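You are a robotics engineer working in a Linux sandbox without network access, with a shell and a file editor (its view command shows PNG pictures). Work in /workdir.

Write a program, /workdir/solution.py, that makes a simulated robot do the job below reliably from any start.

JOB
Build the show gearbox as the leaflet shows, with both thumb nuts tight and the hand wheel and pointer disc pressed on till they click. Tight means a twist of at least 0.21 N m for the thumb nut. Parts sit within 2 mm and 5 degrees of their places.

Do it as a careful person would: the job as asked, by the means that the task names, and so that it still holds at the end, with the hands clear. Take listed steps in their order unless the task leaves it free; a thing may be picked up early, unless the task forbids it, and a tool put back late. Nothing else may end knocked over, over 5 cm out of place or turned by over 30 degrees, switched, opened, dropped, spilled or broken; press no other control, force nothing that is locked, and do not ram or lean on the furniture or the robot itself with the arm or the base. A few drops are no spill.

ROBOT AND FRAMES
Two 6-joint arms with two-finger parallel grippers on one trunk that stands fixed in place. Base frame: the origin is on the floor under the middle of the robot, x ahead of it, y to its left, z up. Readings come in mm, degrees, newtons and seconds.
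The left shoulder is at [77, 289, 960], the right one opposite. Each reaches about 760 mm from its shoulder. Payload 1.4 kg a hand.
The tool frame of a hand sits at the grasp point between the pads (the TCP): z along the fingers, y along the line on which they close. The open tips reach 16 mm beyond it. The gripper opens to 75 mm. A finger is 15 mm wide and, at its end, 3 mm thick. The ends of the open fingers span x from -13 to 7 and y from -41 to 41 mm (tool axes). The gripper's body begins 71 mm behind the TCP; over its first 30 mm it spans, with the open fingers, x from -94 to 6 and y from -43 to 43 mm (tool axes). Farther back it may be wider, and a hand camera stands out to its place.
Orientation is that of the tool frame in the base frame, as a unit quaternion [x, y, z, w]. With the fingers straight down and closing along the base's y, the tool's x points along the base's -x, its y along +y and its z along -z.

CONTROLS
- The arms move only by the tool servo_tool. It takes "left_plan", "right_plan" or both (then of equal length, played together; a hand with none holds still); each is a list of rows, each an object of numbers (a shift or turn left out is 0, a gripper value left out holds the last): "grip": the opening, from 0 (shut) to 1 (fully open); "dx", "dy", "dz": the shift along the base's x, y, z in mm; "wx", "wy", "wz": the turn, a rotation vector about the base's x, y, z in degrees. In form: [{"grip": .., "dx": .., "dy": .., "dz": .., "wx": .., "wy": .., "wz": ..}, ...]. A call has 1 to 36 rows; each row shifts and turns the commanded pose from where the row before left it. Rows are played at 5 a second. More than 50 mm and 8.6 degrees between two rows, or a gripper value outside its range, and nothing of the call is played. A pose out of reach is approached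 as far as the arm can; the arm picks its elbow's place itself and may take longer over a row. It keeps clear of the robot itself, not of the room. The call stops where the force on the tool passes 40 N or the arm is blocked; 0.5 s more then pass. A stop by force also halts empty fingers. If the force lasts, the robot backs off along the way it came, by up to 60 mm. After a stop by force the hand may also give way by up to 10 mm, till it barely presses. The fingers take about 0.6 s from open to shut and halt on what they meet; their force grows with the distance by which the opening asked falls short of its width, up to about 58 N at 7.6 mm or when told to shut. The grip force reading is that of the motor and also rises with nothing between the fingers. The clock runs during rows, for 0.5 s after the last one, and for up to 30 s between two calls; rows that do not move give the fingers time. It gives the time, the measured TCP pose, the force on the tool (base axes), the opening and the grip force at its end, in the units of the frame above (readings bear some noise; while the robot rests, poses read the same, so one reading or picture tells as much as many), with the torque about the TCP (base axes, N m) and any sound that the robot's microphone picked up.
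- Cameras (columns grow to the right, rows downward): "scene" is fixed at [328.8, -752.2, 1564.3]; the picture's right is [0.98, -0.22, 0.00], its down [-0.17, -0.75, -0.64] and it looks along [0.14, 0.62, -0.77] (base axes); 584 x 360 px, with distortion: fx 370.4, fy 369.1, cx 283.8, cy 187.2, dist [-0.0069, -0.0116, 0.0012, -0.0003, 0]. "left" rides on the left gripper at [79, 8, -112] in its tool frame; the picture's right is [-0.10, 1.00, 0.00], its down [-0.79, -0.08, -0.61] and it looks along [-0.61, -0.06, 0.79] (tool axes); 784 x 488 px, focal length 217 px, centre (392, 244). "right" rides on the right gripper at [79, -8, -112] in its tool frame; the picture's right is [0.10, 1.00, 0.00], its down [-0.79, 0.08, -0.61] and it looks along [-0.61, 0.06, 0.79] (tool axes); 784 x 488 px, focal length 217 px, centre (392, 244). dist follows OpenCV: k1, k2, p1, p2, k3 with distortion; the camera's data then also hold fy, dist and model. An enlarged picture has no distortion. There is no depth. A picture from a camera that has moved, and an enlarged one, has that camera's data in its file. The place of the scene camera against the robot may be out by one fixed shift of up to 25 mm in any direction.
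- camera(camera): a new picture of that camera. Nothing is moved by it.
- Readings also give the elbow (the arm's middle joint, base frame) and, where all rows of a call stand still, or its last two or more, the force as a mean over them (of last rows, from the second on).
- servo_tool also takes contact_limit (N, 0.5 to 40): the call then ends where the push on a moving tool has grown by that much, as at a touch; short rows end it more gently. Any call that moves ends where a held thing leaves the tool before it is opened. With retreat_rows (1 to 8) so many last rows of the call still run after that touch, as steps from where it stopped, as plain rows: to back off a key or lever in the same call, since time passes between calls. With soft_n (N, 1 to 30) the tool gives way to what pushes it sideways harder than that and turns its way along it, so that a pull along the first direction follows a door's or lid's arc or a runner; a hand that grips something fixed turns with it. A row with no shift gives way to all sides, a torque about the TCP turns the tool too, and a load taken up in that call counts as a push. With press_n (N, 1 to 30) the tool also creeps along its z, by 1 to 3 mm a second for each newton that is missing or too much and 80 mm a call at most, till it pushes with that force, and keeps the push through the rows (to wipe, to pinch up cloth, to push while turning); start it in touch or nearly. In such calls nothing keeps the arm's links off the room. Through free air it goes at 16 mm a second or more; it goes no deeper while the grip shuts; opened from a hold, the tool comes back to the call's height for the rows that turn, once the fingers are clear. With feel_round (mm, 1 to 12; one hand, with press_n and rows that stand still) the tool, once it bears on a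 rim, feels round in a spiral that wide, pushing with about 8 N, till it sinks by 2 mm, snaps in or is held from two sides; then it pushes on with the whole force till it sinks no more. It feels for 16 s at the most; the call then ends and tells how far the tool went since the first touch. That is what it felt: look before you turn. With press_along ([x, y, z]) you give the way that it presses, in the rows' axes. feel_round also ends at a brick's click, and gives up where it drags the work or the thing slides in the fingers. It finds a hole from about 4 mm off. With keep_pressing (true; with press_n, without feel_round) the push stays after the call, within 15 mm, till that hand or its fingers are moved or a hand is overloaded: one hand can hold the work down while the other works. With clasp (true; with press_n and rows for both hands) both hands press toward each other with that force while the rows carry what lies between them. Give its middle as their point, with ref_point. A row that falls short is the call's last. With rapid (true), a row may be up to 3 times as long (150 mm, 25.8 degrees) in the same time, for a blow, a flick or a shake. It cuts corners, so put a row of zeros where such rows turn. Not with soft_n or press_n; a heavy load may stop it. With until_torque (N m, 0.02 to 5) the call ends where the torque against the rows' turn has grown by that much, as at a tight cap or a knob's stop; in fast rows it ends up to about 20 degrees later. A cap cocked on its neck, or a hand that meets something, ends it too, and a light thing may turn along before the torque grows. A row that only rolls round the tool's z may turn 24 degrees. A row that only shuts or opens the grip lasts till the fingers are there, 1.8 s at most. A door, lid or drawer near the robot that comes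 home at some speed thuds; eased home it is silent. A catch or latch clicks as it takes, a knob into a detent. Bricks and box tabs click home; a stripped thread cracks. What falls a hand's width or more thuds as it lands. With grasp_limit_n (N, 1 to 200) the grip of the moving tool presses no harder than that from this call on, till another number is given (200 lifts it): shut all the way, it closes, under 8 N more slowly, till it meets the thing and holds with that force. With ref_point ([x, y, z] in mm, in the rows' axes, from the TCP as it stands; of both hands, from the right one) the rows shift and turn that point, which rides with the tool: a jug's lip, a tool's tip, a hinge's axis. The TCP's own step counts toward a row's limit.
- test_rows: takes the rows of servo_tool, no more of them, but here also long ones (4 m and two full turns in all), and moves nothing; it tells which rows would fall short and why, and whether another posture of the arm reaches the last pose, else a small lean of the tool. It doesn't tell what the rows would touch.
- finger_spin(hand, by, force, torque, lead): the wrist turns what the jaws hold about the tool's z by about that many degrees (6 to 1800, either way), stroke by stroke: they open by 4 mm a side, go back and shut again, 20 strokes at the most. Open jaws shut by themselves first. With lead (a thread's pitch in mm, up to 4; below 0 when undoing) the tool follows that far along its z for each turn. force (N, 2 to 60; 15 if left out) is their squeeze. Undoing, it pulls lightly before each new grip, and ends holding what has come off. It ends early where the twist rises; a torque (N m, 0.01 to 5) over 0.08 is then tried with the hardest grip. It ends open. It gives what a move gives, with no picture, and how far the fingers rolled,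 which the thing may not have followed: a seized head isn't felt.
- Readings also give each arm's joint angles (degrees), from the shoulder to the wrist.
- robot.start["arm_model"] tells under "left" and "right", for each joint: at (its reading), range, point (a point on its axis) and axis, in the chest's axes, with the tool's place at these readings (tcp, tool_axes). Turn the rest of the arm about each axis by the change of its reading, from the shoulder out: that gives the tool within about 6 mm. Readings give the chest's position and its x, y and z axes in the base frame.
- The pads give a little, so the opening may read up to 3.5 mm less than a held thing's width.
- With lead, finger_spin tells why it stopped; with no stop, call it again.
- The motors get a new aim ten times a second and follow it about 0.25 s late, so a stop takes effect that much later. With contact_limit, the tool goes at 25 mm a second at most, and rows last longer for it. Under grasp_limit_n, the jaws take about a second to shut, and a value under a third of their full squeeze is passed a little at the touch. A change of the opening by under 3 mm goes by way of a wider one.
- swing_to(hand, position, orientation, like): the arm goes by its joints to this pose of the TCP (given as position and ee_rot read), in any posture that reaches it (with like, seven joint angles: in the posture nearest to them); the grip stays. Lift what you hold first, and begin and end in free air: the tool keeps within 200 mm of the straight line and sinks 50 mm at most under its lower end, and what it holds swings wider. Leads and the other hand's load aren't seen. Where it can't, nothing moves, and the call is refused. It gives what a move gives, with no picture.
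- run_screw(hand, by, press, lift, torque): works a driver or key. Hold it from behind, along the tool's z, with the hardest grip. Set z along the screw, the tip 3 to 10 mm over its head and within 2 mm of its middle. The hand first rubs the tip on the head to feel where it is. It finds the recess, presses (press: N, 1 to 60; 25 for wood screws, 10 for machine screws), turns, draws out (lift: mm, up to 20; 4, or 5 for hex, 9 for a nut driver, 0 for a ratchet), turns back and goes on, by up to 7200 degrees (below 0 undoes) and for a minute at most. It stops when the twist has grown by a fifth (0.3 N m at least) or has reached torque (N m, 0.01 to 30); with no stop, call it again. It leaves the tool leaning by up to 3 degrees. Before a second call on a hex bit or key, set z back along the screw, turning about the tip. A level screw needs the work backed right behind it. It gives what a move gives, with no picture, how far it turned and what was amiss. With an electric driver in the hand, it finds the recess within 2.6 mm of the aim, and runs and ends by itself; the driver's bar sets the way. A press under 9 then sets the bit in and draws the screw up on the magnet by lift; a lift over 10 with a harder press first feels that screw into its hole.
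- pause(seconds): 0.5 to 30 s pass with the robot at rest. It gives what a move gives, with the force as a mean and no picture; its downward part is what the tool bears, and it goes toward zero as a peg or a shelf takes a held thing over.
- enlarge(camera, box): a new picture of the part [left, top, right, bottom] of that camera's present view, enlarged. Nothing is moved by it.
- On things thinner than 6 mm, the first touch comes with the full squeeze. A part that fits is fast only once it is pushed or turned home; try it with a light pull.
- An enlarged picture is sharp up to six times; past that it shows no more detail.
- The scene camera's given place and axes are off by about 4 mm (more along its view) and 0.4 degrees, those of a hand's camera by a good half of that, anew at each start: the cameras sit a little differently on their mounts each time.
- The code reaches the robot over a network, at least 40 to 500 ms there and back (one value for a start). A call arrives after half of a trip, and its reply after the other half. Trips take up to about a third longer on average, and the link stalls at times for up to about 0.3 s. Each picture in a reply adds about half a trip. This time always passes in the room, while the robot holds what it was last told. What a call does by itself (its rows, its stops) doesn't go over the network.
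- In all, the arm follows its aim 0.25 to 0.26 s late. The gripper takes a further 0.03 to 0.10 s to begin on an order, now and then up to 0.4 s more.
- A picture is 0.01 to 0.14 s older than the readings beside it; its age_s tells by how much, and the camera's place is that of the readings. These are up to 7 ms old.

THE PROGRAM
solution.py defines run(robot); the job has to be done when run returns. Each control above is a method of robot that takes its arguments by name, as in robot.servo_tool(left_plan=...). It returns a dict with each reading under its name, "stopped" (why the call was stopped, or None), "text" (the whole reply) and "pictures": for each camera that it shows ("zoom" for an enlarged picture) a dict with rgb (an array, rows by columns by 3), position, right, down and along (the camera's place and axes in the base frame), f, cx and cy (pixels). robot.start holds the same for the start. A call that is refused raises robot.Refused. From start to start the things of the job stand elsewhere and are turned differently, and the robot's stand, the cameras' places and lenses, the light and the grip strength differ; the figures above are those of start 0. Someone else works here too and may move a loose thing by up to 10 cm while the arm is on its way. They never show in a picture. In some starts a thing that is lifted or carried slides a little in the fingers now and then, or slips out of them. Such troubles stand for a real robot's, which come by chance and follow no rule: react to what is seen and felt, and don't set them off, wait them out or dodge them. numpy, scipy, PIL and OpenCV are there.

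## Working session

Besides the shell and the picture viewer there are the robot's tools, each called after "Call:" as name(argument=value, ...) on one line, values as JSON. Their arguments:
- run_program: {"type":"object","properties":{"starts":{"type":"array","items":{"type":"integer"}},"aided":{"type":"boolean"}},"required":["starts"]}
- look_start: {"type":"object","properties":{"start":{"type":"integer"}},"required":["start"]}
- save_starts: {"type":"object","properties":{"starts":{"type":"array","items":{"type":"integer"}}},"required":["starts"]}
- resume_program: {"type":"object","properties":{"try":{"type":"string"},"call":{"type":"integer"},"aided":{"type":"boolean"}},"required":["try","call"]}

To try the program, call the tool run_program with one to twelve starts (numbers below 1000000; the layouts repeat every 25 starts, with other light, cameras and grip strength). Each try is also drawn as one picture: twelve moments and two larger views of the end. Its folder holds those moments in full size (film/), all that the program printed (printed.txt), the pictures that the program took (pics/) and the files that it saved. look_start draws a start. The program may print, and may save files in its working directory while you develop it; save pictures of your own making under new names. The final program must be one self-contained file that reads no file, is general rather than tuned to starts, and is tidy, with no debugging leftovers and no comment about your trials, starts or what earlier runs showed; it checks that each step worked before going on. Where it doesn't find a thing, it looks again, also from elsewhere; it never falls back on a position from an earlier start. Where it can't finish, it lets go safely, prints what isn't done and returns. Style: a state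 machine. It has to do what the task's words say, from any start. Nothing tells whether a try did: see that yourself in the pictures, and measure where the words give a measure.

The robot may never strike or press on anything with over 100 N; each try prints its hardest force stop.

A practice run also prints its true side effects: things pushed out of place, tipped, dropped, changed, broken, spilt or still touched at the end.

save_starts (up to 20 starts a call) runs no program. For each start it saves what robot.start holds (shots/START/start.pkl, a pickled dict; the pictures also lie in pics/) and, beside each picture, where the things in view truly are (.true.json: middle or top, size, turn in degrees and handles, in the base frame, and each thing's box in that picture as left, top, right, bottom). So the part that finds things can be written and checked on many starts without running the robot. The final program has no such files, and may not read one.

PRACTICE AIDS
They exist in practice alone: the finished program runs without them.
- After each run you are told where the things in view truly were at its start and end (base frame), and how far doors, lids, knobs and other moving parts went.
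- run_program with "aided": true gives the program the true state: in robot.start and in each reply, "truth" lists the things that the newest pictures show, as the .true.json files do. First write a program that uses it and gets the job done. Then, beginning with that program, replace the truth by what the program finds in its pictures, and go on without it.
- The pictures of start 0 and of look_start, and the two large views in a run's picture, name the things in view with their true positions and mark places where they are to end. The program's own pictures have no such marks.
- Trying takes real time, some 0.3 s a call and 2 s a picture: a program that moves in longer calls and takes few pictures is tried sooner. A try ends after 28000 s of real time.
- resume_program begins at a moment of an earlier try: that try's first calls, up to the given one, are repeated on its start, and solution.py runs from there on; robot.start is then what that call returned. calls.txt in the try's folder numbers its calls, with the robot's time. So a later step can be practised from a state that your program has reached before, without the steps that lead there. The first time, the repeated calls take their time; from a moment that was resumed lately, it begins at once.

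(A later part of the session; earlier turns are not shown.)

```bash
cd /workdir && cat src/50_fit.py src/55_find.py
```

```text
# ---------------------------------------------------------------- fitting shapes to pictures


class Contour:
    """The edges of a shape that one view should show, other bodies being in the way."""

    def __init__(self, view, shape, frame, others=(), most=500):
        self.view, self.shape = view, shape
        index = shape.contour(apply(inverse(frame), view.eye))
        index = index[view.shows(*view.project(apply(frame, shape.points[index])), margin=3)]
        length = np.cumsum(shape.lengths[index])
        index = index[np.diff(length // max(0.6, length.max(initial=0) / most), prepend=-1) > 0]
        for other, place in others:
            own = inverse(place)
            index = index[~other.hides(apply(own @ frame, shape.points[index]), apply(own, view.eye), 0.8)]
        self.index, self.points, self.tangents = index, shape.points[index], shape.tangents[index]
        depth = view.project(apply(frame, self.points))[1]
        self.scale = view.focal / np.median(depth) if len(index) else 1.0

    def drawn(self, frame):
        """Pixels of the edge points and the edges' normals there."""
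        pixels = self.view.project(apply(frame, self.points))[0]
        along = unit(self.view.project(apply(frame, self.points + 0.1 * self.tangents))[0] - pixels)
        return pixels, along[:, ::-1] * [1, -1]

    def scores(self, frame, shifts, blur):
        """How well the picture's edges agree with the contour, for each shift of the shape."""
        points, wanted = apply(frame, self.points), np.float32(doubled(self.drawn(frame)[1])).ravel()
        field = edge_field(self.view, max(0.7, round(2 * blur * self.scale) / 2))
        seen = np.concatenate([sample(field, self.view.project(points + some[:, None])[0])
                               for some in np.array_split(shifts, len(shifts) // 100 + 1)])
        return (seen.reshape(len(shifts), -1) @ wanted - 128 * wanted.sum()) / (127 * len(points))

    def offsets(self, frame, reach):
        """Pixels along each normal to the likeliest edge within reach, and that edge's weight."""
        pixels, normals = self.drawn(frame)
        span = max(reach * self.scale, 1.5)
        steps = np.arange(-np.ceil(span) - 1.5, np.ceil(span) + 1.6, 0.5)
        line = pixels[:, None] + steps[:, None] * normals[:, None]
        along = (normals[:, ::-1] * [1, -1])[:, None] * np.clip(0.3 * self.scale, 0.4, 2.0)
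        colours = sum(sample(smoothed(self.view), line + side * along) for side in (-1, 0, 1)) / 3
        strength = norm(colours[:, 2:] - colours[:, :-2])
        before, here, after = strength[:, :-2], strength[:, 1:-1], strength[:, 2:]
        merit = ((here > before) & (here >= after)) * here * np.exp(-(steps[2:-2] / span) ** 2)
        best = np.arange(len(pixels)), merit.argmax(1)
        peak = 0.25 * (after[best] - before[best]) / np.maximum(2 * here[best] - before[best] - after[best], 1e-3)
        weight = (merit[best] > 0) * here[best] ** 3 / (here[best] ** 3 + 5.0 ** 3)
        return steps[2:-2][best[1]] + np.clip(peak, -0.5, 0.5), weight

    def slopes(self, frame, pivot):
        """Pixels along each normal per mm and degree that the shape moves about the pivot."""
        pixels, normals = self.drawn(frame)
        points = apply(frame, self.points)
        moves = [np.eye(3)[k] for k in range(3)] + [np.radians(np.cross(axis, points - pivot)) for axis in np.eye(3)]
        return np.stack([((self.view.project(points + 0.1 * move)[0] - pixels) * normals).sum(1) * 10
                         for move in moves], 1)

    def equations(self, frame, reach):
        """Robust normal equations for the step that takes the shape onto the picture's edges."""
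        slopes, (offsets, strength) = self.slopes(frame, frame[:3, 3]), self.offsets(frame, reach)
        noise = np.hypot(0.45, 0.1 * self.scale)
        weight = strength / (1 + (offsets / max(0.6 * reach * self.scale, 1.5 * noise)) ** 2) ** 2 / (3 * noise) ** 2
        return (slopes.T * weight) @ slopes, slopes.T @ (weight * offsets)


def doubled(normals):
    return np.stack([normals[..., 0] ** 2 - normals[..., 1] ** 2, 2 * normals[..., 0] * normals[..., 1]], -1)


@functools.lru_cache(8)
def smoothed(view):
    return cv2.GaussianBlur(view.rgb.astype(np.float32), (0, 0), 0.7)


def edge_field(view, blur):
    """Per pixel, the edge normal with its angle doubled, as bytes about 128: long on an edge, else short."""
    if blur not in view.cache:
        soft = cv2.GaussianBlur(view.rgb.astype(np.float32), (0, 0), blur)
        across, down = (cv2.Sobel(soft, -1, 1 - k, k, scale=1 / 8) for k in (0, 1))
        xx, yy, xy = (np.einsum("ijc,ijc->ij", a, b) for a, b in ((across, across), (down, down), (across, down)))
        field = np.dstack([xx - yy, 2 * xy]) / (xx + yy + np.float32(12 / np.hypot(blur, 1)) ** 2)[..., None]
        view.cache[blur] = np.uint8(128.5 + 127 * field)
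    return view.cache[blur]


@dataclass
class Fit:
    frame: np.ndarray
    support: float = 0.0   # the share of the shape's edges that the pictures bear out
    evidence: float = 0.0  # the same, counting for more where more edges show


def grid(*axes):
    """All sums of multiples of some steps; each axis is (step vector, count to either side)."""
    lines = [np.arange(-count, count + 1)[:, None] * np.asarray(step, float) for step, count in axes]
    return np.array([sum(parts) for parts in itertools.product(*lines)])


def box_grid(step, across, height):
    return grid(*((step * axis, int(np.ceil(reach / step))) for axis, reach in zip(np.eye(3), (across, across, height))))


def search(shape, frames, views, shifts, others=lambda view: (), blur=0.4):
    """The best of some poses, each tried at all the shifts."""
    best = Fit(frames[0])
    for frame in frames:
        contours = [Contour(view, shape, frame, others(view), most=250) for view in views]
        weights = [len(contour.index) * min(contour.scale, 2.0) for contour in contours]
        if sum(weights) > 10:
            scores = sum(weight * contour.scores(frame, shifts, blur)
                         for contour, weight in zip(contours, weights) if weight) / sum(weights)
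            evidence = scores.max() * np.sqrt(sum(weights))
            if evidence > best.evidence:
                best = Fit(shifted(frame, shifts[scores.argmax()]), scores.max(), evidence)
    return best


def view_doubt(view, shape, frame):
    """Covariance of a shift that one view alone may ask for; it tells distance only by the shape's size."""
    ray = apply(frame, shape.middle) - view.eye
    return np.eye(3) * (0.001 * norm(ray)) ** 2 + np.outer(ray, ray) * (0.25 / shape.ball[1]) ** 2


def refine(shape, frame, views, doubt, others=lambda view: (), expected=None, pivot=(0, 0, 0),
           reaches=(1.2, 0.7, 0.4), discord=1.0):
    """Robust least-squares fit of a shape's edges to the views.

    doubt is the covariance, about the expected pose, of the pivot's place and of the turn round it;
    discord scales how far the views may disagree.
    """
    centred, slips = pose(pivot), np.zeros((len(views), 3))
    expected = (frame if expected is None else expected) @ centred
    prior = np.linalg.inv(block_diag(doubt, *(discord ** 2 * view_doubt(view, shape, frame) for view in views)))
    for reach in reaches:
        rows = []
        for view, slip, own in zip(views, slips, np.eye(len(views))):
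            place = shifted(frame, slip)
            contour = Contour(view, shape, place, others(view))
            if len(contour.index) > 8:
                slopes = contour.slopes(place, apply(place, pivot))
                rows.append((np.c_[slopes, np.kron(own, slopes[:, :3])], *contour.offsets(place, reach),
                             np.full(len(slopes), contour.scale)))
        if not rows:
            return Fit(frame)
        slopes, offsets, strength, scale = map(np.concatenate, zip(*rows))
        noise, step = np.hypot(0.45, 0.1 * scale), np.zeros(len(prior))
        pull = prior @ np.r_[difference(expected, frame @ centred), -slips.ravel()]
        for tolerance in (reach * scale, 0.5 * reach * scale, 0.25 * reach * scale, 0, 0):
            agreement = 1 / (1 + ((offsets - slopes @ step) / (1.5 * np.maximum(tolerance, noise))) ** 2) ** 2
            weighted = slopes.T * (strength * agreement / (2 * noise) ** 2)
            step = np.linalg.solve(prior + weighted @ slopes, pull + weighted @ offsets)
        frame, slips = nudged(frame @ centred, step[:6]) @ inverse(centred), slips + step[6:].reshape(-1, 3)
    weights = np.minimum(scale, 2.0)
    support = np.average(strength * (np.abs(offsets - slopes @ step) < 2 * noise), weights=weights)
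    return Fit(frame, support, support * np.sqrt(weights.sum()))


def spread(across, height, lean, spin):
    return np.diag(np.array([across, across, height, lean, lean, spin], float) ** 2)
# ---------------------------------------------------------------- finding things


def calibrate_mount(arm, whole_views, views):
    """Finds where the camera sits from enlarged pictures of the open fingertips."""
    misses = [difference(view.read_mount, arm.read_mount) for view in whole_views]
    arm.read_mount = nudged(arm.read_mount, np.mean(misses, 0))
    fingers = Shape(finger(-1, views[0].opening / 2, 2) + finger(1, views[0].opening / 2, 2), spacing=0.5)
    fingers.sharp[:] = False
    for view in views:
        view.frame = arm.read_mount
    fit = search(fingers, [np.eye(4)], views, box_grid(1.5, 12, 12), blur=0.8)
    fit = search(fingers, [fit.frame], views, box_grid(0.5, 2.5, 5), blur=0.3)
    fit = search(fingers, [fit.frame], views, box_grid(0.2, 0.8, 1.6), blur=0.15)
    arm.mount_shift = -fit.frame[:3, 3]


BENCH_TINT = np.array([0.59, 0.69, 0.80])
# Ranges of hue, saturation and brightness, in pictures balanced so that the bench has its usual tint.
COLOURS = {
    "red": ((-25, 10), (0.4, 1), (0.2, 9)),
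    "orange": ((12, 32), (0.4, 1), (0.3, 9)),
    "brass": ((30, 54), (0.35, 1), (0.12, 9)),
    "yellow": ((38, 68), (0.35, 1), (0.25, 9)),
    "green": ((105, 165), (0.35, 1), (0.15, 9)),
    "blue": ((200, 235), (0.47, 1), (0.25, 9)),
    "grey": ((-25, 335), (0, 0.2), (0, 9)),
    "bench": ((198, 222), (0.2, 0.44), (0.28, 9)),
}


def bench_colour(views):
    """The bench's colour as one camera sees it."""
    spots = grid(([12, 0, 0], 16), ([0, 12, 0], 40)) + [430, 0, BENCH]
    seen = []
    for view in views:
        pixels, weight = sight(view, spots)
        seen.append(sample(view.rgb, pixels[weight > 0]))
    return np.median(np.concatenate(seen), 0)


def colour_masks(view):
    hsv = cv2.cvtColor(smoothed(view) * np.float32(BENCH_TINT / view.arm.bench_colour), cv2.COLOR_RGB2HSV)
    hsv[..., 0] = (hsv[..., 0] + 25) % 360 - 25
    return {colour: cv2.inRange(hsv, *np.array(ranges, float).T) for colour, ranges in COLOURS.items()}


def sight(view, points):
    """Pixels of room points in a whole picture, and how well it shows each: 0 if not at all."""
    if "hand" not in view.cache:
        view.cache["hand"] = hand_mask(view).astype(np.uint8)
    pixels, depth = view.project(points)
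    distance = norm(points - view.eye)
    steepness = (view.eye[2] - points[..., 2]) / distance
    shown = view.shows(pixels, depth) & (sample(view.cache["hand"], pixels) == 0) & (steepness > 0.3)
    return pixels, shown * steepness * (200 / distance) ** 2


def views_of(views, point, count):
    """The whole pictures that show a point best."""
    weights = np.array([sight(view, point[None])[1][0] for view in views])
    return [views[k] for k in np.argsort(-weights)[:count] if weights[k] > 0.06 * weights.max()]


class Mosaic:
    """The bench from above: at each spot, the share of the pictures that see a colour there."""

    STEP, CORNER, SIZE = 2.0, np.array([130.0, -760.0]), (340, 700)

    def __init__(self, views, height):
        spots = self.CORNER + self.STEP * np.moveaxis(np.indices(self.SIZE), 0, -1)
        self.views, self.spots = views, np.dstack([spots, np.full(self.SIZE, BENCH + height)])
        self.weight, votes = np.zeros(self.SIZE, np.float32), dict.fromkeys(COLOURS, 0)
        for view in views:
            pixels, weight = map(np.float32, sight(view, self.spots))
            self.weight += weight
            for colour, mask in colour_masks(view).items():
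                votes[colour] += weight * sample(mask, pixels)
        self.shares = {colour: votes[colour] / (255 * self.weight + 1e-6) for colour in COLOURS}
        self.bare = np.minimum(3 * self.shares["bench"], 1)

    def blobs(self, kind, rest):
        """Poses at which the outline of a part, resting like this, covers a patch of its colour."""
        corners = apply(rest, kind.shape.corners)
        corners = corners[ConvexHull(corners[:, :2]).vertices]
        reach = norm(corners[:, :2])
        half = int(reach.max() / self.STEP) + 8
        is_round = np.ptp(corners[:, :2], axis=0).min() > 1.8 * reach.max()
        yaws = [0.0] if is_round else np.linspace(0, 180, int(0.7 * reach.max()) + 4, endpoint=False)
        best, best_yaw = np.zeros(self.SIZE, np.float32), np.zeros(self.SIZE)
        for yaw in yaws:
            inside = np.zeros((2 * half + 1,) * 2, np.uint8)
            cv2.fillConvexPoly(inside, np.int32((corners @ turn([0, 0, -yaw]))[:, 1::-1] / self.STEP + half + 0.5), 1)
            away = cv2.distanceTransform(1 - inside, cv2.DIST_L2, 3)
            around = (away > 2) & (away < 6)
            inside, around = (np.float32(area / area.sum()) for area in (inside, around))
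            coloured = np.minimum(2 * cv2.filter2D(self.shares[kind.colour], -1, inside), 1)
            score = coloured * cv2.filter2D(self.bare, -1, around - inside)
            best_yaw[score > best], best = yaw, np.maximum(best, score)
        best = cv2.GaussianBlur(best, (0, 0), 1)
        peaks = np.argwhere((best == ndimage.maximum_filter(best, 15)) & (best > 0.2))
        peaks = sorted(map(tuple, peaks), key=lambda peak: -best[peak])
        return [(pose([*self.spots[peak][:2], BENCH], turn([0, 0, best_yaw[peak]])) @ rest, best[peak])
                for peak in peaks]


@dataclass(eq=False)
class Thing:
    kind: Kind
    frame: np.ndarray
    merit: float = 0.0
    placed: bool = False

    @property
    def middle(self):
        return apply(self.frame, self.kind.shape.middle)

    def box(self, margin):
        corners = self.kind.shape.corners
        return apply(self.frame, block(*zip(corners.min(0) - margin, corners.max(0) + margin)))


def in_the_way(things, hand=()):
    """For a view, the bodies that may hide something: its own hand, these things and another hand."""
    return lambda view: [*hand_bodies(view.tool, view.opening), *hand,
                         *((thing.kind.shape, thing.frame) for thing in things)]


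def locate(kind, frame, views, across, height, others=()):
    """Fits a part that rests roughly at this pose, turned any way about the vertical."""
    hiding, middle = in_the_way(others), kind.shape.middle
    shifts, blur, fallen = box_grid(1.3, across, height), 0.9, 20 < lean_of(frame) < 160
    for step, count in ((15, 24),) if fallen else kind.spins or ((0, 1),):
        frames = [turn_about(apply(frame, middle), step * k * UP) @ frame for k in range(count)]
        frame = search(kind.shape, frames, views, shifts, hiding, blur).frame
        fit = refine(kind.shape, frame, views, spread(2, max(height / 3, 0.4), 0.5, 3 + 5 * fallen), hiding,
                     pivot=middle, reaches=(2.5, 1.6, 1.0, 0.6, 0.4))
        frame, shifts, blur = fit.frame, np.zeros((1, 3)), 0.4
    return fit


def candidates(mosaic, kind, rest, count, known, height=0.0):
    """Things of one kind that the mosaic seems to show resting like this, where no known thing is."""
    blobs = [(frame, score) for frame, score in mosaic.blobs(kind, rest)
             if not any(overlap(Thing(kind, frame), other) for other in known)]
    for frame, score in blobs[:14]:
        views = views_of(mosaic.views, frame[:3, 3], 6 if kind.shape.radius < 50 else 12)
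        fit = locate(kind, frame, views, 10, height, known)
        if fit.support > 0.45:
            yield Thing(kind, fit.frame, fit.support + 0.4 * score)
        count -= fit.support > 0.72
        if not count:
            return


def best_of(things, wanted):
    """The likeliest things of the wanted kinds that don't stand in each other."""
    found, wanted = [], list(wanted)
    for thing in sorted(things, key=lambda thing: -thing.merit):
        note("  candidate", thing.kind.name, thing.middle, lean_of(thing.frame), thing.merit)  # dev
        if thing.kind in wanted and not any(overlap(thing, other) for other in found):
            wanted.remove(thing.kind)
            found.append(thing)
    return found


def find(mosaic, wanted, known, height=1.3):
    """Things of the wanted kinds that stand as they were laid out."""
    return best_of([thing for kind in dict.fromkeys(wanted) for thing in
                    candidates(mosaic, kind, pose(kind.raised * UP), wanted.count(kind), known, height)], wanted)


def find_strays(mosaic, wanted, known):
    """Things of the wanted kinds that rest on the bench in any way."""
    things = []
    for kind in dict.fromkeys(wanted):
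        rests = [kind.resting(lean) for lean in (0,) + kind.leans] + [pose(kind.raised * UP)] * (kind is BRIDGE)
        things += [thing for rest in rests for thing in candidates(mosaic, kind, rest, wanted.count(kind), known)]
    return best_of(things, wanted)


def support_for(thing, views, things):
    """How well whole pictures bear out that a thing is where it is thought to be."""
    hiding = in_the_way([other for other in things if other is not thing])
    return refine(thing.kind.shape, thing.frame, views_of(views, thing.middle, 8), spread(0.7, 0.4, 0.3, 2), hiding).support


def overlap(one, other):
    """Whether, seen from above, the middle of either thing lies on the other."""
    plumb = np.arange(-30, 31, 3)[:, None] * UP
    return any(a.kind.shape.distance(apply(inverse(a.frame), b.middle + plumb)).min() < 3
               for a, b in ((one, other), (other, one)))


def thing_equations(views, things, reach):
    """Normal equations for the views' poses from the outlines of things that stand on the bench."""
    matrix, pull, updates = np.zeros((6 * len(views),) * 2), np.zeros(6 * len(views)), []
    for thing in things:
        centre, hiding = thing.frame[:3, 3], in_the_way([other for other in things if other is not thing])
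        own = np.linalg.inv(spread(10, 0.4, 0.25, 5))
        own_pull = own @ difference(thing.frame, standing(thing.frame, thing.kind.raised))
        mixed = np.zeros((len(pull), 6))
        for view in views_of(views, centre, 14):
            contour = Contour(view, thing.kind.shape, thing.frame, hiding(view), most=300)
            if len(contour.index) > 8:
                block, drag = contour.equations(thing.frame, reach)
                carry = -np.block([[np.eye(3), -np.radians(skew(centre - view.eye))], [np.zeros((3, 3)), np.eye(3)]])
                part = slice(6 * views.index(view), 6 * views.index(view) + 6)
                own, own_pull, mixed[part] = own + block, own_pull - drag, carry.T @ block
                matrix[part, part] += carry.T @ block @ carry
                pull[part] -= carry.T @ drag
        matrix -= mixed @ np.linalg.solve(own, mixed.T)
        pull -= mixed @ np.linalg.solve(own, own_pull)
        updates.append((own, own_pull, mixed))

    def move_things(view_steps):
        for thing, (own, own_pull, mixed) in zip(things, updates):
            thing.frame = nudged(thing.frame, -np.linalg.solve(own, own_pull + view_steps @ mixed))

    return matrix, pull, move_things


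def standing(frame, height=0.0):
    """The pose set upright, at this height above the bench."""
    return pose([*frame[:2, 3], BENCH + height], turn(turn_between(frame[:3, 2], UP)) @ frame[:3, :3])


def calibrate_by_things(arms, views, things, reaches):
    for reach in reaches:
        matrix, pull, move_things = thing_equations(views, things, reach)
        move_things(adjust(arms, views, matrix, pull))
```

```bash
cd /workdir && cat src/60_plan.py src/90_run.py; cat tools/mk.sh tools/build.sh; cat /tmp/patch.py
```

```text
# ---------------------------------------------------------------- planning

FINGERTIP = block((-3, 6.3), (0, 3), (12, 15.8))
FINGER_SKIN = np.concatenate([skin(*each) for each in zip([FINGERTIP] + finger(1), (2, 2.5, 4, 5, 7))])
CAMERA = pose([79, 0, -112], turn([0, -38, 0]))
BODY_SKIN = np.concatenate([skin(block((-97, 10), (-48, 48), (-100, -66)), 8),
                            skin(apply(CAMERA, block((-15, 15), (-25, 25), (-15, 15))), 5),
                            skin(block((0, 60), (-12, 12), (-120, -104)), 6)])


def hand_skin(opening):
    one = FINGER_SKIN + [0, opening / 2, 0]
    return np.r_[one, one * [1, -1, 1], BODY_SKIN]


class Terrain:
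    """The heights of all that stands on the bench, in 1 mm cells, and the same grown sideways by margins."""

    MARGINS, TRUNK, TALLEST_PART = (0, 1.5, 3, 5, 8, 14), (150, 400), PINION.shape.height

    def __init__(self, things, clutter):
        heights = clutter.copy()
        solids = [apply(thing.frame, solid) for thing in things for solid in thing.kind.shape.solids]
        for corners in sorted(solids, key=lambda corners: corners[:, 2].max()):
            outline = cv2.convexHull(np.int32((corners[:, :2] - Mosaic.CORNER)[:, ::-1] * 16))
            cv2.fillConvexPoly(heights, outline, int(np.clip(corners[:, 2].max() - BENCH, 0, 255)), shift=4)
        self.maps = [cv2.dilate(heights, np.uint8(np.hypot(*np.mgrid[-14:15, -14:15]) <= margin))
                     for margin in self.MARGINS]

    def headroom(self, points, level):
        """How far the lowest of these points is above the terrain, grown by that level's margin."""
        cells = np.clip(np.int32(points[:, :2] - Mosaic.CORNER + 0.5), 0, np.array(self.maps[0].shape) - 1)
        return np.min(points[:, 2] - BENCH - self.maps[level][cells[:, 0], cells[:, 1]])

    def clearance(self, points):
        """The greatest margin that these points keep; below 0 if they touch something."""
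        if ((points[:, 0] < self.TRUNK[0]) & (np.abs(points[:, 1]) < self.TRUNK[1])).any():
            return -1
        return max((margin for level, margin in enumerate(self.MARGINS) if self.headroom(points, level) > 0), default=-1)

    def above(self, tool, points):
        """The tool pose raised until these points of the tool are well clear of everything."""
        return shifted(tool, max(10 - self.headroom(apply(tool, points), -2), 0) * UP)

    def route(self, arm, goal, points):
        """Tool poses up to the goal that take these points of the tool over all in between."""
        start = arm.tool
        swing = arm.yaw_at(goal) - arm.yaw_at(start)
        step = difference(turn_about(goal[:3, 3], -swing * UP) @ goal, start)
        count = int(max(norm(step[:2]) / 10, (abs(swing) + norm(step[3:])) / 4)) + 1
        poses = [nudged(nudged(start, share * step), np.r_[0, 0, 0, share * swing * UP])
                 for share in np.linspace(0, 1, count + 1)]
        needed = np.array([tool[2, 3] + 14 - self.headroom(apply(tool, points), -1) for tool in poses])
        if norm(step[:2]) > 40:
            lowest = np.array([(points @ tool[2, :3]).min() for tool in poses])
            needed = np.maximum(needed, BENCH + self.TALLEST_PART + 12 - lowest)
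        needed = ndimage.maximum_filter1d(needed, 9)
        needed = np.minimum(np.maximum.accumulate(needed), np.maximum.accumulate(needed[::-1])[::-1])
        lifted = [shifted(tool, max(height - tool[2, 3], 0) * UP) for tool, height in zip(poses, needed)]
        return [arm.within_reach(tool) for tool in lifted[:-1:3] + [lifted[-1], goal]]

    def free_spots(self, radius):
        """Well spread spots of the bench before the robot that have this much room, the roomiest first."""
        room, spots = ndimage.distance_transform_edt(self.maps[0] == 0), []

        def room_at(spot):
            return room[tuple(np.int32(spot[:2] - Mosaic.CORNER))]

        for spot in sorted(grid(([10, 0, 0], 10), ([0, 10, 0], 36)) + [380, 0, BENCH], key=room_at, reverse=True):
            if room_at(spot) > radius and all(norm(spot - other) > 90 for other in spots):
                spots.append(spot)
        return spots


def clutter_heights(mosaic, things):
    """Heights for the large things at the back of the bench that are no part of the kit."""
    taken = (mosaic.bare < 0.5) & (mosaic.spots[..., 0] > 560) & (mosaic.weight > 0)
    for thing in things:
        taken &= thing.kind.shape.radius + 15 < norm((mosaic.spots - thing.middle)[..., :2])
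    beyond_bench = np.maximum.accumulate(mosaic.bare > 0.9, axis=0)
    depth = ndimage.distance_transform_edt(ndimage.binary_opening(taken & beyond_bench, iterations=6)) * Mosaic.STEP
    return np.uint8(np.kron(np.minimum((depth > 0) * 60 + 3 * depth, 220), np.ones((2, 2))))


def grasp_pose(kind, frame, yaw, tilt):
    """The tool pose whose pads are on a part's axis, the fingertips as far along it as its kind asks."""
    rotation = hand_rotation(yaw, tilt)
    axis, tips = frame[:3, 2], (FINGERTIP - PAD) @ rotation.T
    pad = apply(frame, kind.tips * UP) - (tips @ axis).min() * axis
    floor = BENCH if kind is BRIDGE else max(apply(frame, kind.shape.corners)[:, 2].min(), BENCH)
    pad[2] = max(pad[2], floor + 1 - tips[:, 2].min())
    return pose(pad - rotation @ PAD, rotation)


def grasps(kind, frame):
    """Pairs of a pose that the part may be said to have and hand headings that all hold it alike."""
    if kind is BRIDGE:
        return [(frame, heading(frame[:3, 0]) + np.array([0, 180]))]
    if lean_of(frame) < 10:
        return [(frame, np.arange(0, 360, 10))]
    frames = [frame] + [turn_about(apply(frame, kind.shape.middle), 180 * UP) @ frame] * (kind in REVERSIBLE)
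    return [(each, [heading(side * frame[:3, 2])]) for each in frames for side in (-1, 1)]


def spun(kind, frame, step):
    return [turn_about(apply(frame, kind.shape.middle), angle * UP) @ frame for angle in range(0, 360, step)]


@dataclass
class Plan:
    """One move of a part: the arm, the part's pose in its tool frame, and the poses between which it goes."""
    cost: float = np.inf
    arm: Arm = None
    hold: np.ndarray = None
    source: np.ndarray = None
    target: np.ndarray = None
    to_seat: bool = True

    def __lt__(self, other):
        return self.cost < other.cost


class Planner:
    """Finds the grasps for one part that keep best clear of other things and of the joints' limits."""

    TILTS = (12, 20, 4, 28, -5, 34, 39, -15, 44, 48, 52, -27, -35, -41)

    def __init__(self, arms, kind, terrain):
        self.arms, self.kind, self.terrain = arms, kind, terrain

    def cheapest(self, arm, tools, gap, rise, bound=np.inf):
        """The cost and the pose of the best of these for a hand open by a gap a side; None if all pass the bound."""
        def awkwardness(tool):
            yaw, tilt = hand_angles(tool)
            return (wrap(yaw - heading(tool[:3, 3] - arm.foot)) / 60) ** 2 + ((tilt - 12) / 20) ** 2

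        best, points = None, hand_skin(self.kind.width + 2 * gap)
        for tool in sorted(filter(arm.may_reach, tools), key=awkwardness):
            cost = awkwardness(tool)
            clearance = self.terrain.clearance(apply(tool, points)) if cost < bound else -1
            cost += 30 / (1 + clearance) ** 1.5 if clearance >= 0 else np.inf
            slack = min(arm.slack(tool), arm.slack(shifted(tool, rise * UP))) if cost < bound else -1
            if slack > 1 and cost + 12 / slack < bound:
                bound, best = cost + 12 / slack, tool
        return bound, best

    def delivery(self, arm, hold, targets, rise, bound=np.inf):
        cost, tool = self.cheapest(arm, [target @ inverse(hold) for target in targets], 3, rise, bound)
        return Plan() if tool is None else Plan(cost, arm, hold, target=tool @ hold)

    def pickings(self, source):
        """For each way to hold the part: the arm, the part's pose and the tool poses that give that hold."""
        for tilt, arm, (frame, yaws) in itertools.product(self.TILTS, self.arms, grasps(self.kind, source)):
            yield arm, frame, [grasp_pose(self.kind, frame, yaw, tilt) for yaw in yaws]

    def can_pick(self, source, bound):
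        return any(self.cheapest(arm, tools, 6, 50, bound)[0] < bound for arm, _, tools in self.pickings(source))

    def move(self, source, targets, rise=50):
        """The best way to take the part in one go to any of the targets."""
        best = Plan()
        for arm, frame, tools in self.pickings(source):
            cost, tool = self.cheapest(arm, tools, 6, 50, best.cost)
            if tool is not None:
                plan = self.delivery(arm, inverse(tool) @ frame, targets, rise, best.cost - cost)
                best = min(best, replace(plan, cost=cost + plan.cost, source=frame))
        return best

    def stops(self, frame):
        """Lists of poses at free spots of the bench: upright, or leaning as the part does now."""
        for spot in self.terrain.free_spots(self.kind.shape.ball[1] + 8):
            yield spun(self.kind, pose(spot), 15)
            if lean_of(frame) > 10:
                foot = np.r_[apply(frame, self.kind.shape.middle)[:2], apply(frame, self.kind.shape.corners)[:, 2].min()]
                yield from ([each] for each in spun(self.kind, shifted(frame, spot - foot), 60))

    def toward(self, source, seats, rise):
        """The first move toward a seat: straight there, or to a stop on the bench if that is much easier."""
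        best = self.move(source, seats, rise)
        for stops in self.stops(source) if best.cost > 12 + lean_of(source) / 6 else ():
            first = self.move(source, stops)
            if first.cost + 8 < best.cost:
                onward = self.move(first.target, seats, rise).cost
                if onward == np.inf and lean_of(first.target) > 10:
                    onward = 10 + self.move(first.target, spun(self.kind, standing(first.target), 15)).cost
                best = min(best, replace(first, cost=first.cost + onward + 5, to_seat=False))
        return best

    def stroke(self, frame):
        """The arm and its tool poses, clockwise, for the longest easy turn of an upright part."""
        runs = []
        for tilt, arm in itertools.product(self.TILTS[:4], self.arms):
            tools = [grasp_pose(self.kind, frame, heading(frame[:3, 3] - arm.foot) + yaw, tilt)
                     for yaw in range(64, -65, -8)]
            gains = [(10 - self.cheapest(arm, [tool], 6, 40, 10)[0], tool) for tool in tools]
            for _, run in itertools.groupby(gains, key=lambda pair: pair[0] > 0):
                gain, poses = zip(*run)
                runs.append((sum(gain), arm, poses))
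        gain, arm, poses = max(runs, key=lambda run: run[0])
        return arm, poses if gain > 0 else ()
def run(robot):
    builder = Builder(robot)
    state = builder.survey
    while state:
        state = state()
#!/bin/bash
# usage: mk.sh STOP [run step]  : dev build; prints the call number to resume from
cd /workdir; R=None; [ -n "$2" ] && R="'/workdir/runs/$2/ck$3.pkl'" && grep -m1 "=== step $3\$" runs/$2/notes.txt
printf "STOP=${1:-None}\nRESUME=$R\nEXTRA={}\n" > /tmp/cfg.py; [ -f /tmp/patch.py ] && cat /tmp/patch.py >> /tmp/cfg.py
tools/build.sh tools/devrun.py /tmp/cfg.py
#!/bin/bash
# usage: build.sh [extra files...]  -> solution.py = src/*.py + extras
cd /workdir; python3 - "$@" <<'PY'
import sys,glob
parts=[open(f).read().rstrip('\n') for f in sorted(glob.glob('src/*.py'))+sys.argv[1:]]
open('solution.py','w').write('\n\n\n'.join(parts)+'\n')
PY
python3 -m py_compile solution.py && wc -l solution.py
EXTRA={'skip':1,'limit':4200,'miss':1.0,'drops':3}
# dev only: deliberate errors, to exercise the recoveries
_rng=None; _drops=None
def _seed(b):
    global _rng,_drops
    if _rng is None:
        _rng=np.random.default_rng(int(abs(b.base.frame[0,3]*1000))); _drops=set(EXTRA.get('dropat') or _rng.choice(EXTRA.get('among',[0,1,2,3,4,5,6,7,8,9,10,11,12,13,14,15,16,18,20,21]),EXTRA.get('drops',0),replace=False)); note('INJECT drops at',sorted(map(int,_drops)))
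_carry=Builder.carry
def carry(b):
    _seed(b); k=len(STEPS)-len(b.steps)
    if k in _drops:
        _drops.discard(k); arm=b.arm; arm.rise(26,stride=7); mv=arm.move
        def move(*route,**o):
            del arm.move; n=max(1,int(_rng.uniform(0,0.7)*len(route))); note('INJECT drop',b.part.kind.name,n,len(route),(route[n-1]@b.hold)[:3,3])
            mv(*route[:n],stride=33); mv(*route[n:n+2],stride=33,opening=b.part.kind.width+4); return mv(*route[n+1:],stride=33,opening=0)
        arm.move=move
        b.go_above(arm,b.tool_for(b.depth()))
        return b.lost if not b.holding() else b.align
    return _carry(b)
Builder.carry=carry
_insert=Builder.insert
def insert(b):
    _seed(b)
    if EXTRA.get('miss') and not b.setbacks:
        a=_rng.uniform(0,360); e=turn(a*UP)@[EXTRA['miss'],0,0]; note('INJECT miss',e,wrap(a-hand_angles(b.arm.tool)[0])); b.plan.target=shifted(b.plan.target,e)
    return _insert(b)
Builder.insert=insert
MOST_SETBACKS=4
```

```bash
cd /workdir && sed -n 1,290p src/70_machine.py
```

```text
# ---------------------------------------------------------------- the state machine

# Poses of the left hand from which the bench is surveyed: x, y, z, heading and tilt. The right hand mirrors them.
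SURVEY = ((300, 470, 930, 20, 0), (430, 450, 895, 5, 18), (330, 400, 900, -45, 8), (480, 320, 915, -10, 15),
          (310, 290, 885, 5, 30), (260, 210, 930, -55, 0), (390, 170, 880, 20, 20), (560, 160, 920, -15, 35),
          (290, 80, 930, 0, 0), (390, 30, 870, -50, 32), (350, -30, 905, -15, 15), (530, -40, 890, -30, 42))
SURVEY_CHANGES = ((0, 0, 0, 0, 0), (0, 30, 10, -15, 3), (-10, -20, 0, 15, 3))
FINGERTIPS = block((-15, 12), (-47, 47), (-25, 24))
LANDMARKS = [BASE, BRIDGE, SHORT, SHORT, LONG, BUSH, BUSH, POINTER]
SEEN = 0.45        # the share of a part's edges that pictures have to bear out
TIGHT = 0.35       # N m beyond the wrist's own friction
MOST_SETBACKS = 8  # in one step


class Builder:
    """Each state is a method that does its work, checks it and returns the next state."""

    def __init__(self, robot):
        self.arms = [Arm(robot, side) for side in ("left", "right")]
        self.arm, self.steps, self.things = self.arms[0], list(STEPS), []
        self.part = self.plan = self.hold = None
        self.clutter = np.zeros(2 * np.array(Mosaic.SIZE), np.uint8)
        self.surveys = self.setbacks = 0
        self.calibrated = self.fastened = False

    @property
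    def step(self):
        return self.steps[0]

    @property
    def idle_arm(self):
        return self.arms[1 - self.arms.index(self.arm)]

    @property
    def others(self):
        return [thing for thing in self.things if thing is not self.part]

    @property
    def base(self):
        return self.known(BASE)

    def known(self, kind):
        return next((thing for thing in self.things if thing.kind is kind), None)

    def loose(self, kind):
        return [thing for thing in self.things if thing.kind is kind and not thing.placed]

    def terrain(self):
        return Terrain(self.things if self.hold is None else self.others, self.clutter)

    def setback(self, trouble, state):
        print(f"{self.step.kind.name}: {trouble}")
        note("SETBACK", self.step.kind.name, trouble)  # dev
        self.setbacks += 1
        return state if self.setbacks <= MOST_SETBACKS else self.put_aside

    # Going places.

    def go_above(self, arm, tool, opening=None):
        """Takes a hand, with what it holds, over everything to a safe height above a pose."""
        terrain, points = self.terrain(), hand_skin(arm.opening)
        if opening is not None:
            points = np.r_[points, hand_skin(opening), hand_skin((opening + arm.opening) / 2)]
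        if self.hold is not None and arm is self.arm:
            points = np.r_[points, apply(self.hold, self.part.kind.skin)]
        route = terrain.route(arm, terrain.above(tool, points), points)
        if opening is not None and route[0][2, 3] > arm.tool[2, 3] + 8:
            arm.move(route[0], stride=15)
        return arm.move(*route, stride=33, settle=2, opening=opening)

    def park(self, arm):
        """Takes an arm aside, to where its camera sees the base past its fingers."""
        place = np.array([270, 440 * arm.outward, 950])
        yaw = heading(self.base.middle - place) + 55 * arm.outward if self.base else 0
        goal = pose(place, hand_rotation(yaw, 5))
        for _ in range(3):
            if norm(difference(goal, arm.tool)) > 25:
                self.go_above(arm, goal, 8)

    def withdraw(self):
        """Lifts the hand straight out from between things."""
        arm, points = self.arm, hand_skin(self.arm.opening)
        if self.hold is not None:
            points = np.r_[points, apply(self.hold, self.part.kind.skin)]
        arm.move(arm.within_reach(self.terrain().above(arm.tool, points)), stride=8, settle=2)

    def let_go(self):
        self.arm.relax()
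        self.arm.grip(self.part.kind.width + 6)
        self.hold = None
        self.withdraw()

    # Finding the parts.

    def survey(self):
        """Photographs the bench with both hands and takes stock; the first time, it calibrates the arms too."""
        views, change = [], SURVEY_CHANGES[self.surveys % len(SURVEY_CHANGES)]
        self.surveys += 1
        self.park(self.arm)
        self.park(self.idle_arm)
        for arm in self.arms:
            own, fingertips = [], []
            for k, (x, y, z, yaw, tilt) in enumerate(np.add(SURVEY, change)):
                self.go_above(arm, pose([x, y * arm.outward, z], hand_rotation(yaw * arm.outward, tilt)), FULL_OPENING)
                own.append(arm.look())
                if k % 3 == 2 and not self.calibrated:
                    fingertips.append(arm.look(apply(arm.tool, FINGERTIPS)))
            self.park(arm)
            if fingertips:
                calibrate_mount(arm, own, fingertips)
            arm.bench_colour = bench_colour(own)
            views += own
        if not self.calibrated:
            self.calibrated = self.calibrate(views)
            if not self.calibrated:
                return self.setback("the base and the kit aren't made out", self.survey)
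        self.take_stock(views)
        note("found", *(f"{t.kind.name} {t.middle.round()} {t.merit:.2f};" for t in self.things if not t.placed))  # dev
        keep_views(views, self)  # dev
        return self.choose

    def calibrate(self, views):
        if not calibrate_by_spots(self.arms, views):
            return False
        calibrate_by_things(self.arms, views, find(Mosaic(views, 12), LANDMARKS, [], 9), (4, 3, 2, 1.2))
        self.things = find(Mosaic(views, 17), [BASE, BRIDGE, FULL_HOLDER], [])
        self.things += find(Mosaic(views, 9), [kind for kind in self.missing() if not kind.raised], self.things)
        if not self.base or len(self.things) < 10:
            return False
        calibrate_by_things(self.arms, views, self.things, (2, 1.2, 0.7, 0.7))
        note("errors", *(f"{a.errors} {a.mount_shift}" for a in self.arms))  # dev
        self.clutter = clutter_heights(Mosaic(views, 0), self.things)
        self.base.placed = True
        if holder := self.known(FULL_HOLDER):
            holder.kind = HOLDER
        if bridge := self.known(BRIDGE):
            self.things.append(Thing(REST, standing(bridge.frame)))
        return True

    def missing(self):
        """The kinds of the parts that are still to be put on and whose whereabouts aren't known."""
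        needed = [step.kind for step in self.steps if step.action != "tighten"]
        return [kind for kind in dict.fromkeys(needed) for _ in range(needed.count(kind) - len(self.loose(kind)))]

    def shift_assembly(self, frame):
        motion = frame @ inverse(self.base.frame)
        for thing in self.things:
            if thing.placed:
                thing.frame = motion @ thing.frame

    def take_stock(self, views):
        """Forgets the things that have gone from their places and seeks all that are missing."""
        base, mosaic = self.base, Mosaic(views, 9)
        note("stock", *(f"{t.kind.name} {support_for(t, views, self.things):.2f};" for t in self.things if not t.placed or t is base))  # dev
        self.things = [thing for thing in self.things
                       if thing.placed or thing.kind is REST or support_for(thing, views, self.things) > SEEN]
        if support_for(base, views, self.things) < SEEN:
            for found in find(mosaic, [BASE], [thing for thing in self.things if not thing.placed]):
                self.shift_assembly(max(spun(BASE, found.frame, 180), key=lambda frame: frame[:3, 0] @ base.frame[:3, 0]))
        if not self.known(HOLDER):
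            self.things += find(mosaic, [HOLDER], self.things)
        for holder, x in itertools.product(self.loose(HOLDER), SHAFTS):
            shaft = Thing(SHAFT, standing(holder.frame @ pose([x, 0, 0]), SHAFT.raised))
            if (SHAFT in self.missing() and not any(overlap(shaft, other) for other in self.loose(SHAFT))
                    and support_for(shaft, views, self.things) > SEEN):
                self.things.append(shaft)
        self.things += find_strays(mosaic, self.missing(), self.things)
        for bridge, rest in zip(self.loose(BRIDGE), self.loose(REST)):
            if bridge.frame[2, 3] > BENCH + BRIDGE.raised / 2:
                rest.frame = standing(bridge.frame)
        if self.step.kind in self.missing():
            seat, half = self.seat(), (self.step.entry - self.step.seat) / 2
            fit = locate(self.step.kind, shifted(seat, half * UP), views_of(views, seat[:3, 3], 8), 1, half, self.things)
            note("on its axis", difference(fit.frame, seat), fit.support)  # dev
            if fit.support > SEEN and self.on_axis(fit.frame):
                self.things.append(Thing(self.step.kind, fit.frame))

    # Picking a part up.

    def place(self, step, spin=0.0):
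        return self.base.frame @ pose([step.x, 0, step.seat], turn(spin * UP))

    def seat(self, spin=0.0):
        """The pose in which the step's part belongs, at the spin nearest to this one that fits what is built."""
        kind = self.step.kind
        if kind is BRIDGE:
            spin -= wrap(spin, 180)
        if kind in DRIVEN_BY:
            spin -= wrap(spin + self.spin_of(self.known(DRIVEN_BY[kind]).frame) * 11 / 21, 360 / 21)
        return self.place(self.step, spin)

    def spin_of(self, frame):
        return heading(self.base.frame[:3, :3].T @ frame[:3, 0])

    def on_axis(self, frame):
        """Whether a part at this pose is already on the step's pin or in its hole."""
        x, y, z = apply(inverse(self.base.frame), frame[:3, 3])
        return np.hypot(x - self.step.x, y) < 3 and self.step.seat - 3 < z < self.step.entry and lean_of(frame) < 10

    def parts_by_ease(self):
        """The loose parts that suit this step, first the one that leaves the least stretching for all of them."""
        kind = self.step.kind
        if begun := [part for part in self.loose(kind) if self.on_axis(part.frame)]:
            return begun
        places = [apply(self.base.frame, [step.x, 0, 0]) for step in self.steps
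                  if (step.kind, step.action) == (kind, self.step.action)]

        def stretching(parts):
            return sum(min(norm(part.middle - arm.foot) ** 6 + norm(place - arm.foot) ** 6 for arm in self.arms)
                       for part, place in zip(parts, places))

        return dict.fromkeys(parts[0] for parts in sorted(itertools.permutations(self.loose(kind)), key=stretching))

    def early_fetches(self):
        """Far parts that the gearbox would cut off by the time of their turn, with plans to bring them nearer."""
        for kind, k in {step.kind: k for k, step in enumerate(self.steps) if step.action != "tighten"}.items():
            built = [Thing(step.kind, self.place(step)) for step in self.steps[:k]]
            used_up = {step.kind for step in self.steps[:k]}
            left = [thing for thing in self.things if thing.placed or thing.kind not in used_up | {kind}]
            for part in self.loose(kind):
                if k and min(norm((part.middle - arm.foot)[:2]) for arm in self.arms) > 550:
                    later = Planner(self.arms, kind, Terrain(built + left, self.clutter))
                    if not later.can_pick(part.frame, 16):
                        stops = (stops for stops in later.stops(part.frame) if later.can_pick(stops[0], 2))
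                        plan = self.planner(part).move(part.frame, sum(itertools.islice(stops, 6), []))
                        yield replace(plan, to_seat=False), part

    def planner(self, part):
        return Planner(self.arms, part.kind, Terrain([thing for thing in self.things if thing is not part], self.clutter))

    def best_plan(self):
        for plan, part in self.early_fetches():
            if plan.cost < 20:
                return plan, part
        step, best = self.step, (Plan(), None)
        seats = spun(step.kind, self.seat(), 180 if step.kind is BRIDGE else 15)
        for part in self.parts_by_ease():
            if best[0].cost > 10:
                plan = self.planner(part).toward(part.frame, [part.frame] if self.on_axis(part.frame) else seats,
                                                 step.entry - step.seat + 25)
                best = (plan, part) if plan < best[0] else best
        return best

    def choose(self):
        """Picks the part to move next, and the arm and grasp for it."""
        checkpoint(self)  # dev
        if not self.steps or self.setbacks > MOST_SETBACKS:
            return self.finish
        if self.step.action == "tighten":
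            return self.tighten
        if not self.loose(self.step.kind):
            return self.setback("not found", self.survey)
        self.plan, self.part = self.best_plan()
        if not self.part:
            return self.setback("no grasp reaches it", self.survey)
        self.arm, self.part.frame = self.plan.arm, self.plan.source
        note("plan", self.part.kind.name, self.part.middle, self.arm.side, *(np.array(hand_angles(f @ inverse(self.plan.hold))) for f in (self.plan.source, self.plan.target)), self.plan.cost, "" if self.plan.to_seat else ("RELAY", self.plan.target[:3, 3], lean_of(self.plan.target)))  # dev
        return self.approach

    def approach(self):
        """Goes over the part and checks that it is still there."""
        part, arm, shape = self.part, self.arm, self.part.kind.shape
        self.park(self.idle_arm)
        if not self.go_above(arm, part.frame @ inverse(self.plan.hold), min(part.kind.width + 30, FULL_OPENING)):
            return self.give_up_grasp()
        view, hiding = arm.look(part.box(10)), in_the_way(self.others)
        fit = search(shape, [part.frame], [view], box_grid(0.5, 4, 0), hiding)
        fit = refine(shape, fit.frame, [view], spread(1.0, 0.4, 1.0 if part.kind is SHAFT else 0.2, 3), hiding,
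                     part.frame, shape.middle)
        note("hover", difference(fit.frame, part.frame), fit.support)  # dev
        sketch("hover", [view], [(shape, fit.frame)], hiding)  # dev
        if fit.support < SEEN:
            self.things.remove(part)
            return self.setback("not where it was", self.survey)
        part.frame = fit.frame
        return self.grasp

    def holding(self):
        return -4.5 < self.arm.opening - self.part.kind.width < 2

    def give_up_grasp(self):
        self.arm.barred.append(self.part.frame @ inverse(self.plan.hold))
        self.arm.relax()
        self.withdraw()
        return self.setback("the hand doesn't get there", self.choose if self.setbacks % 2 == 0 else self.survey)

    def grasp(self):
        part, arm = self.part, self.arm
        arm.grip(part.kind.width + 12)
        if not arm.home_in(part.frame @ inverse(self.plan.hold), PAD, 1.2):
```

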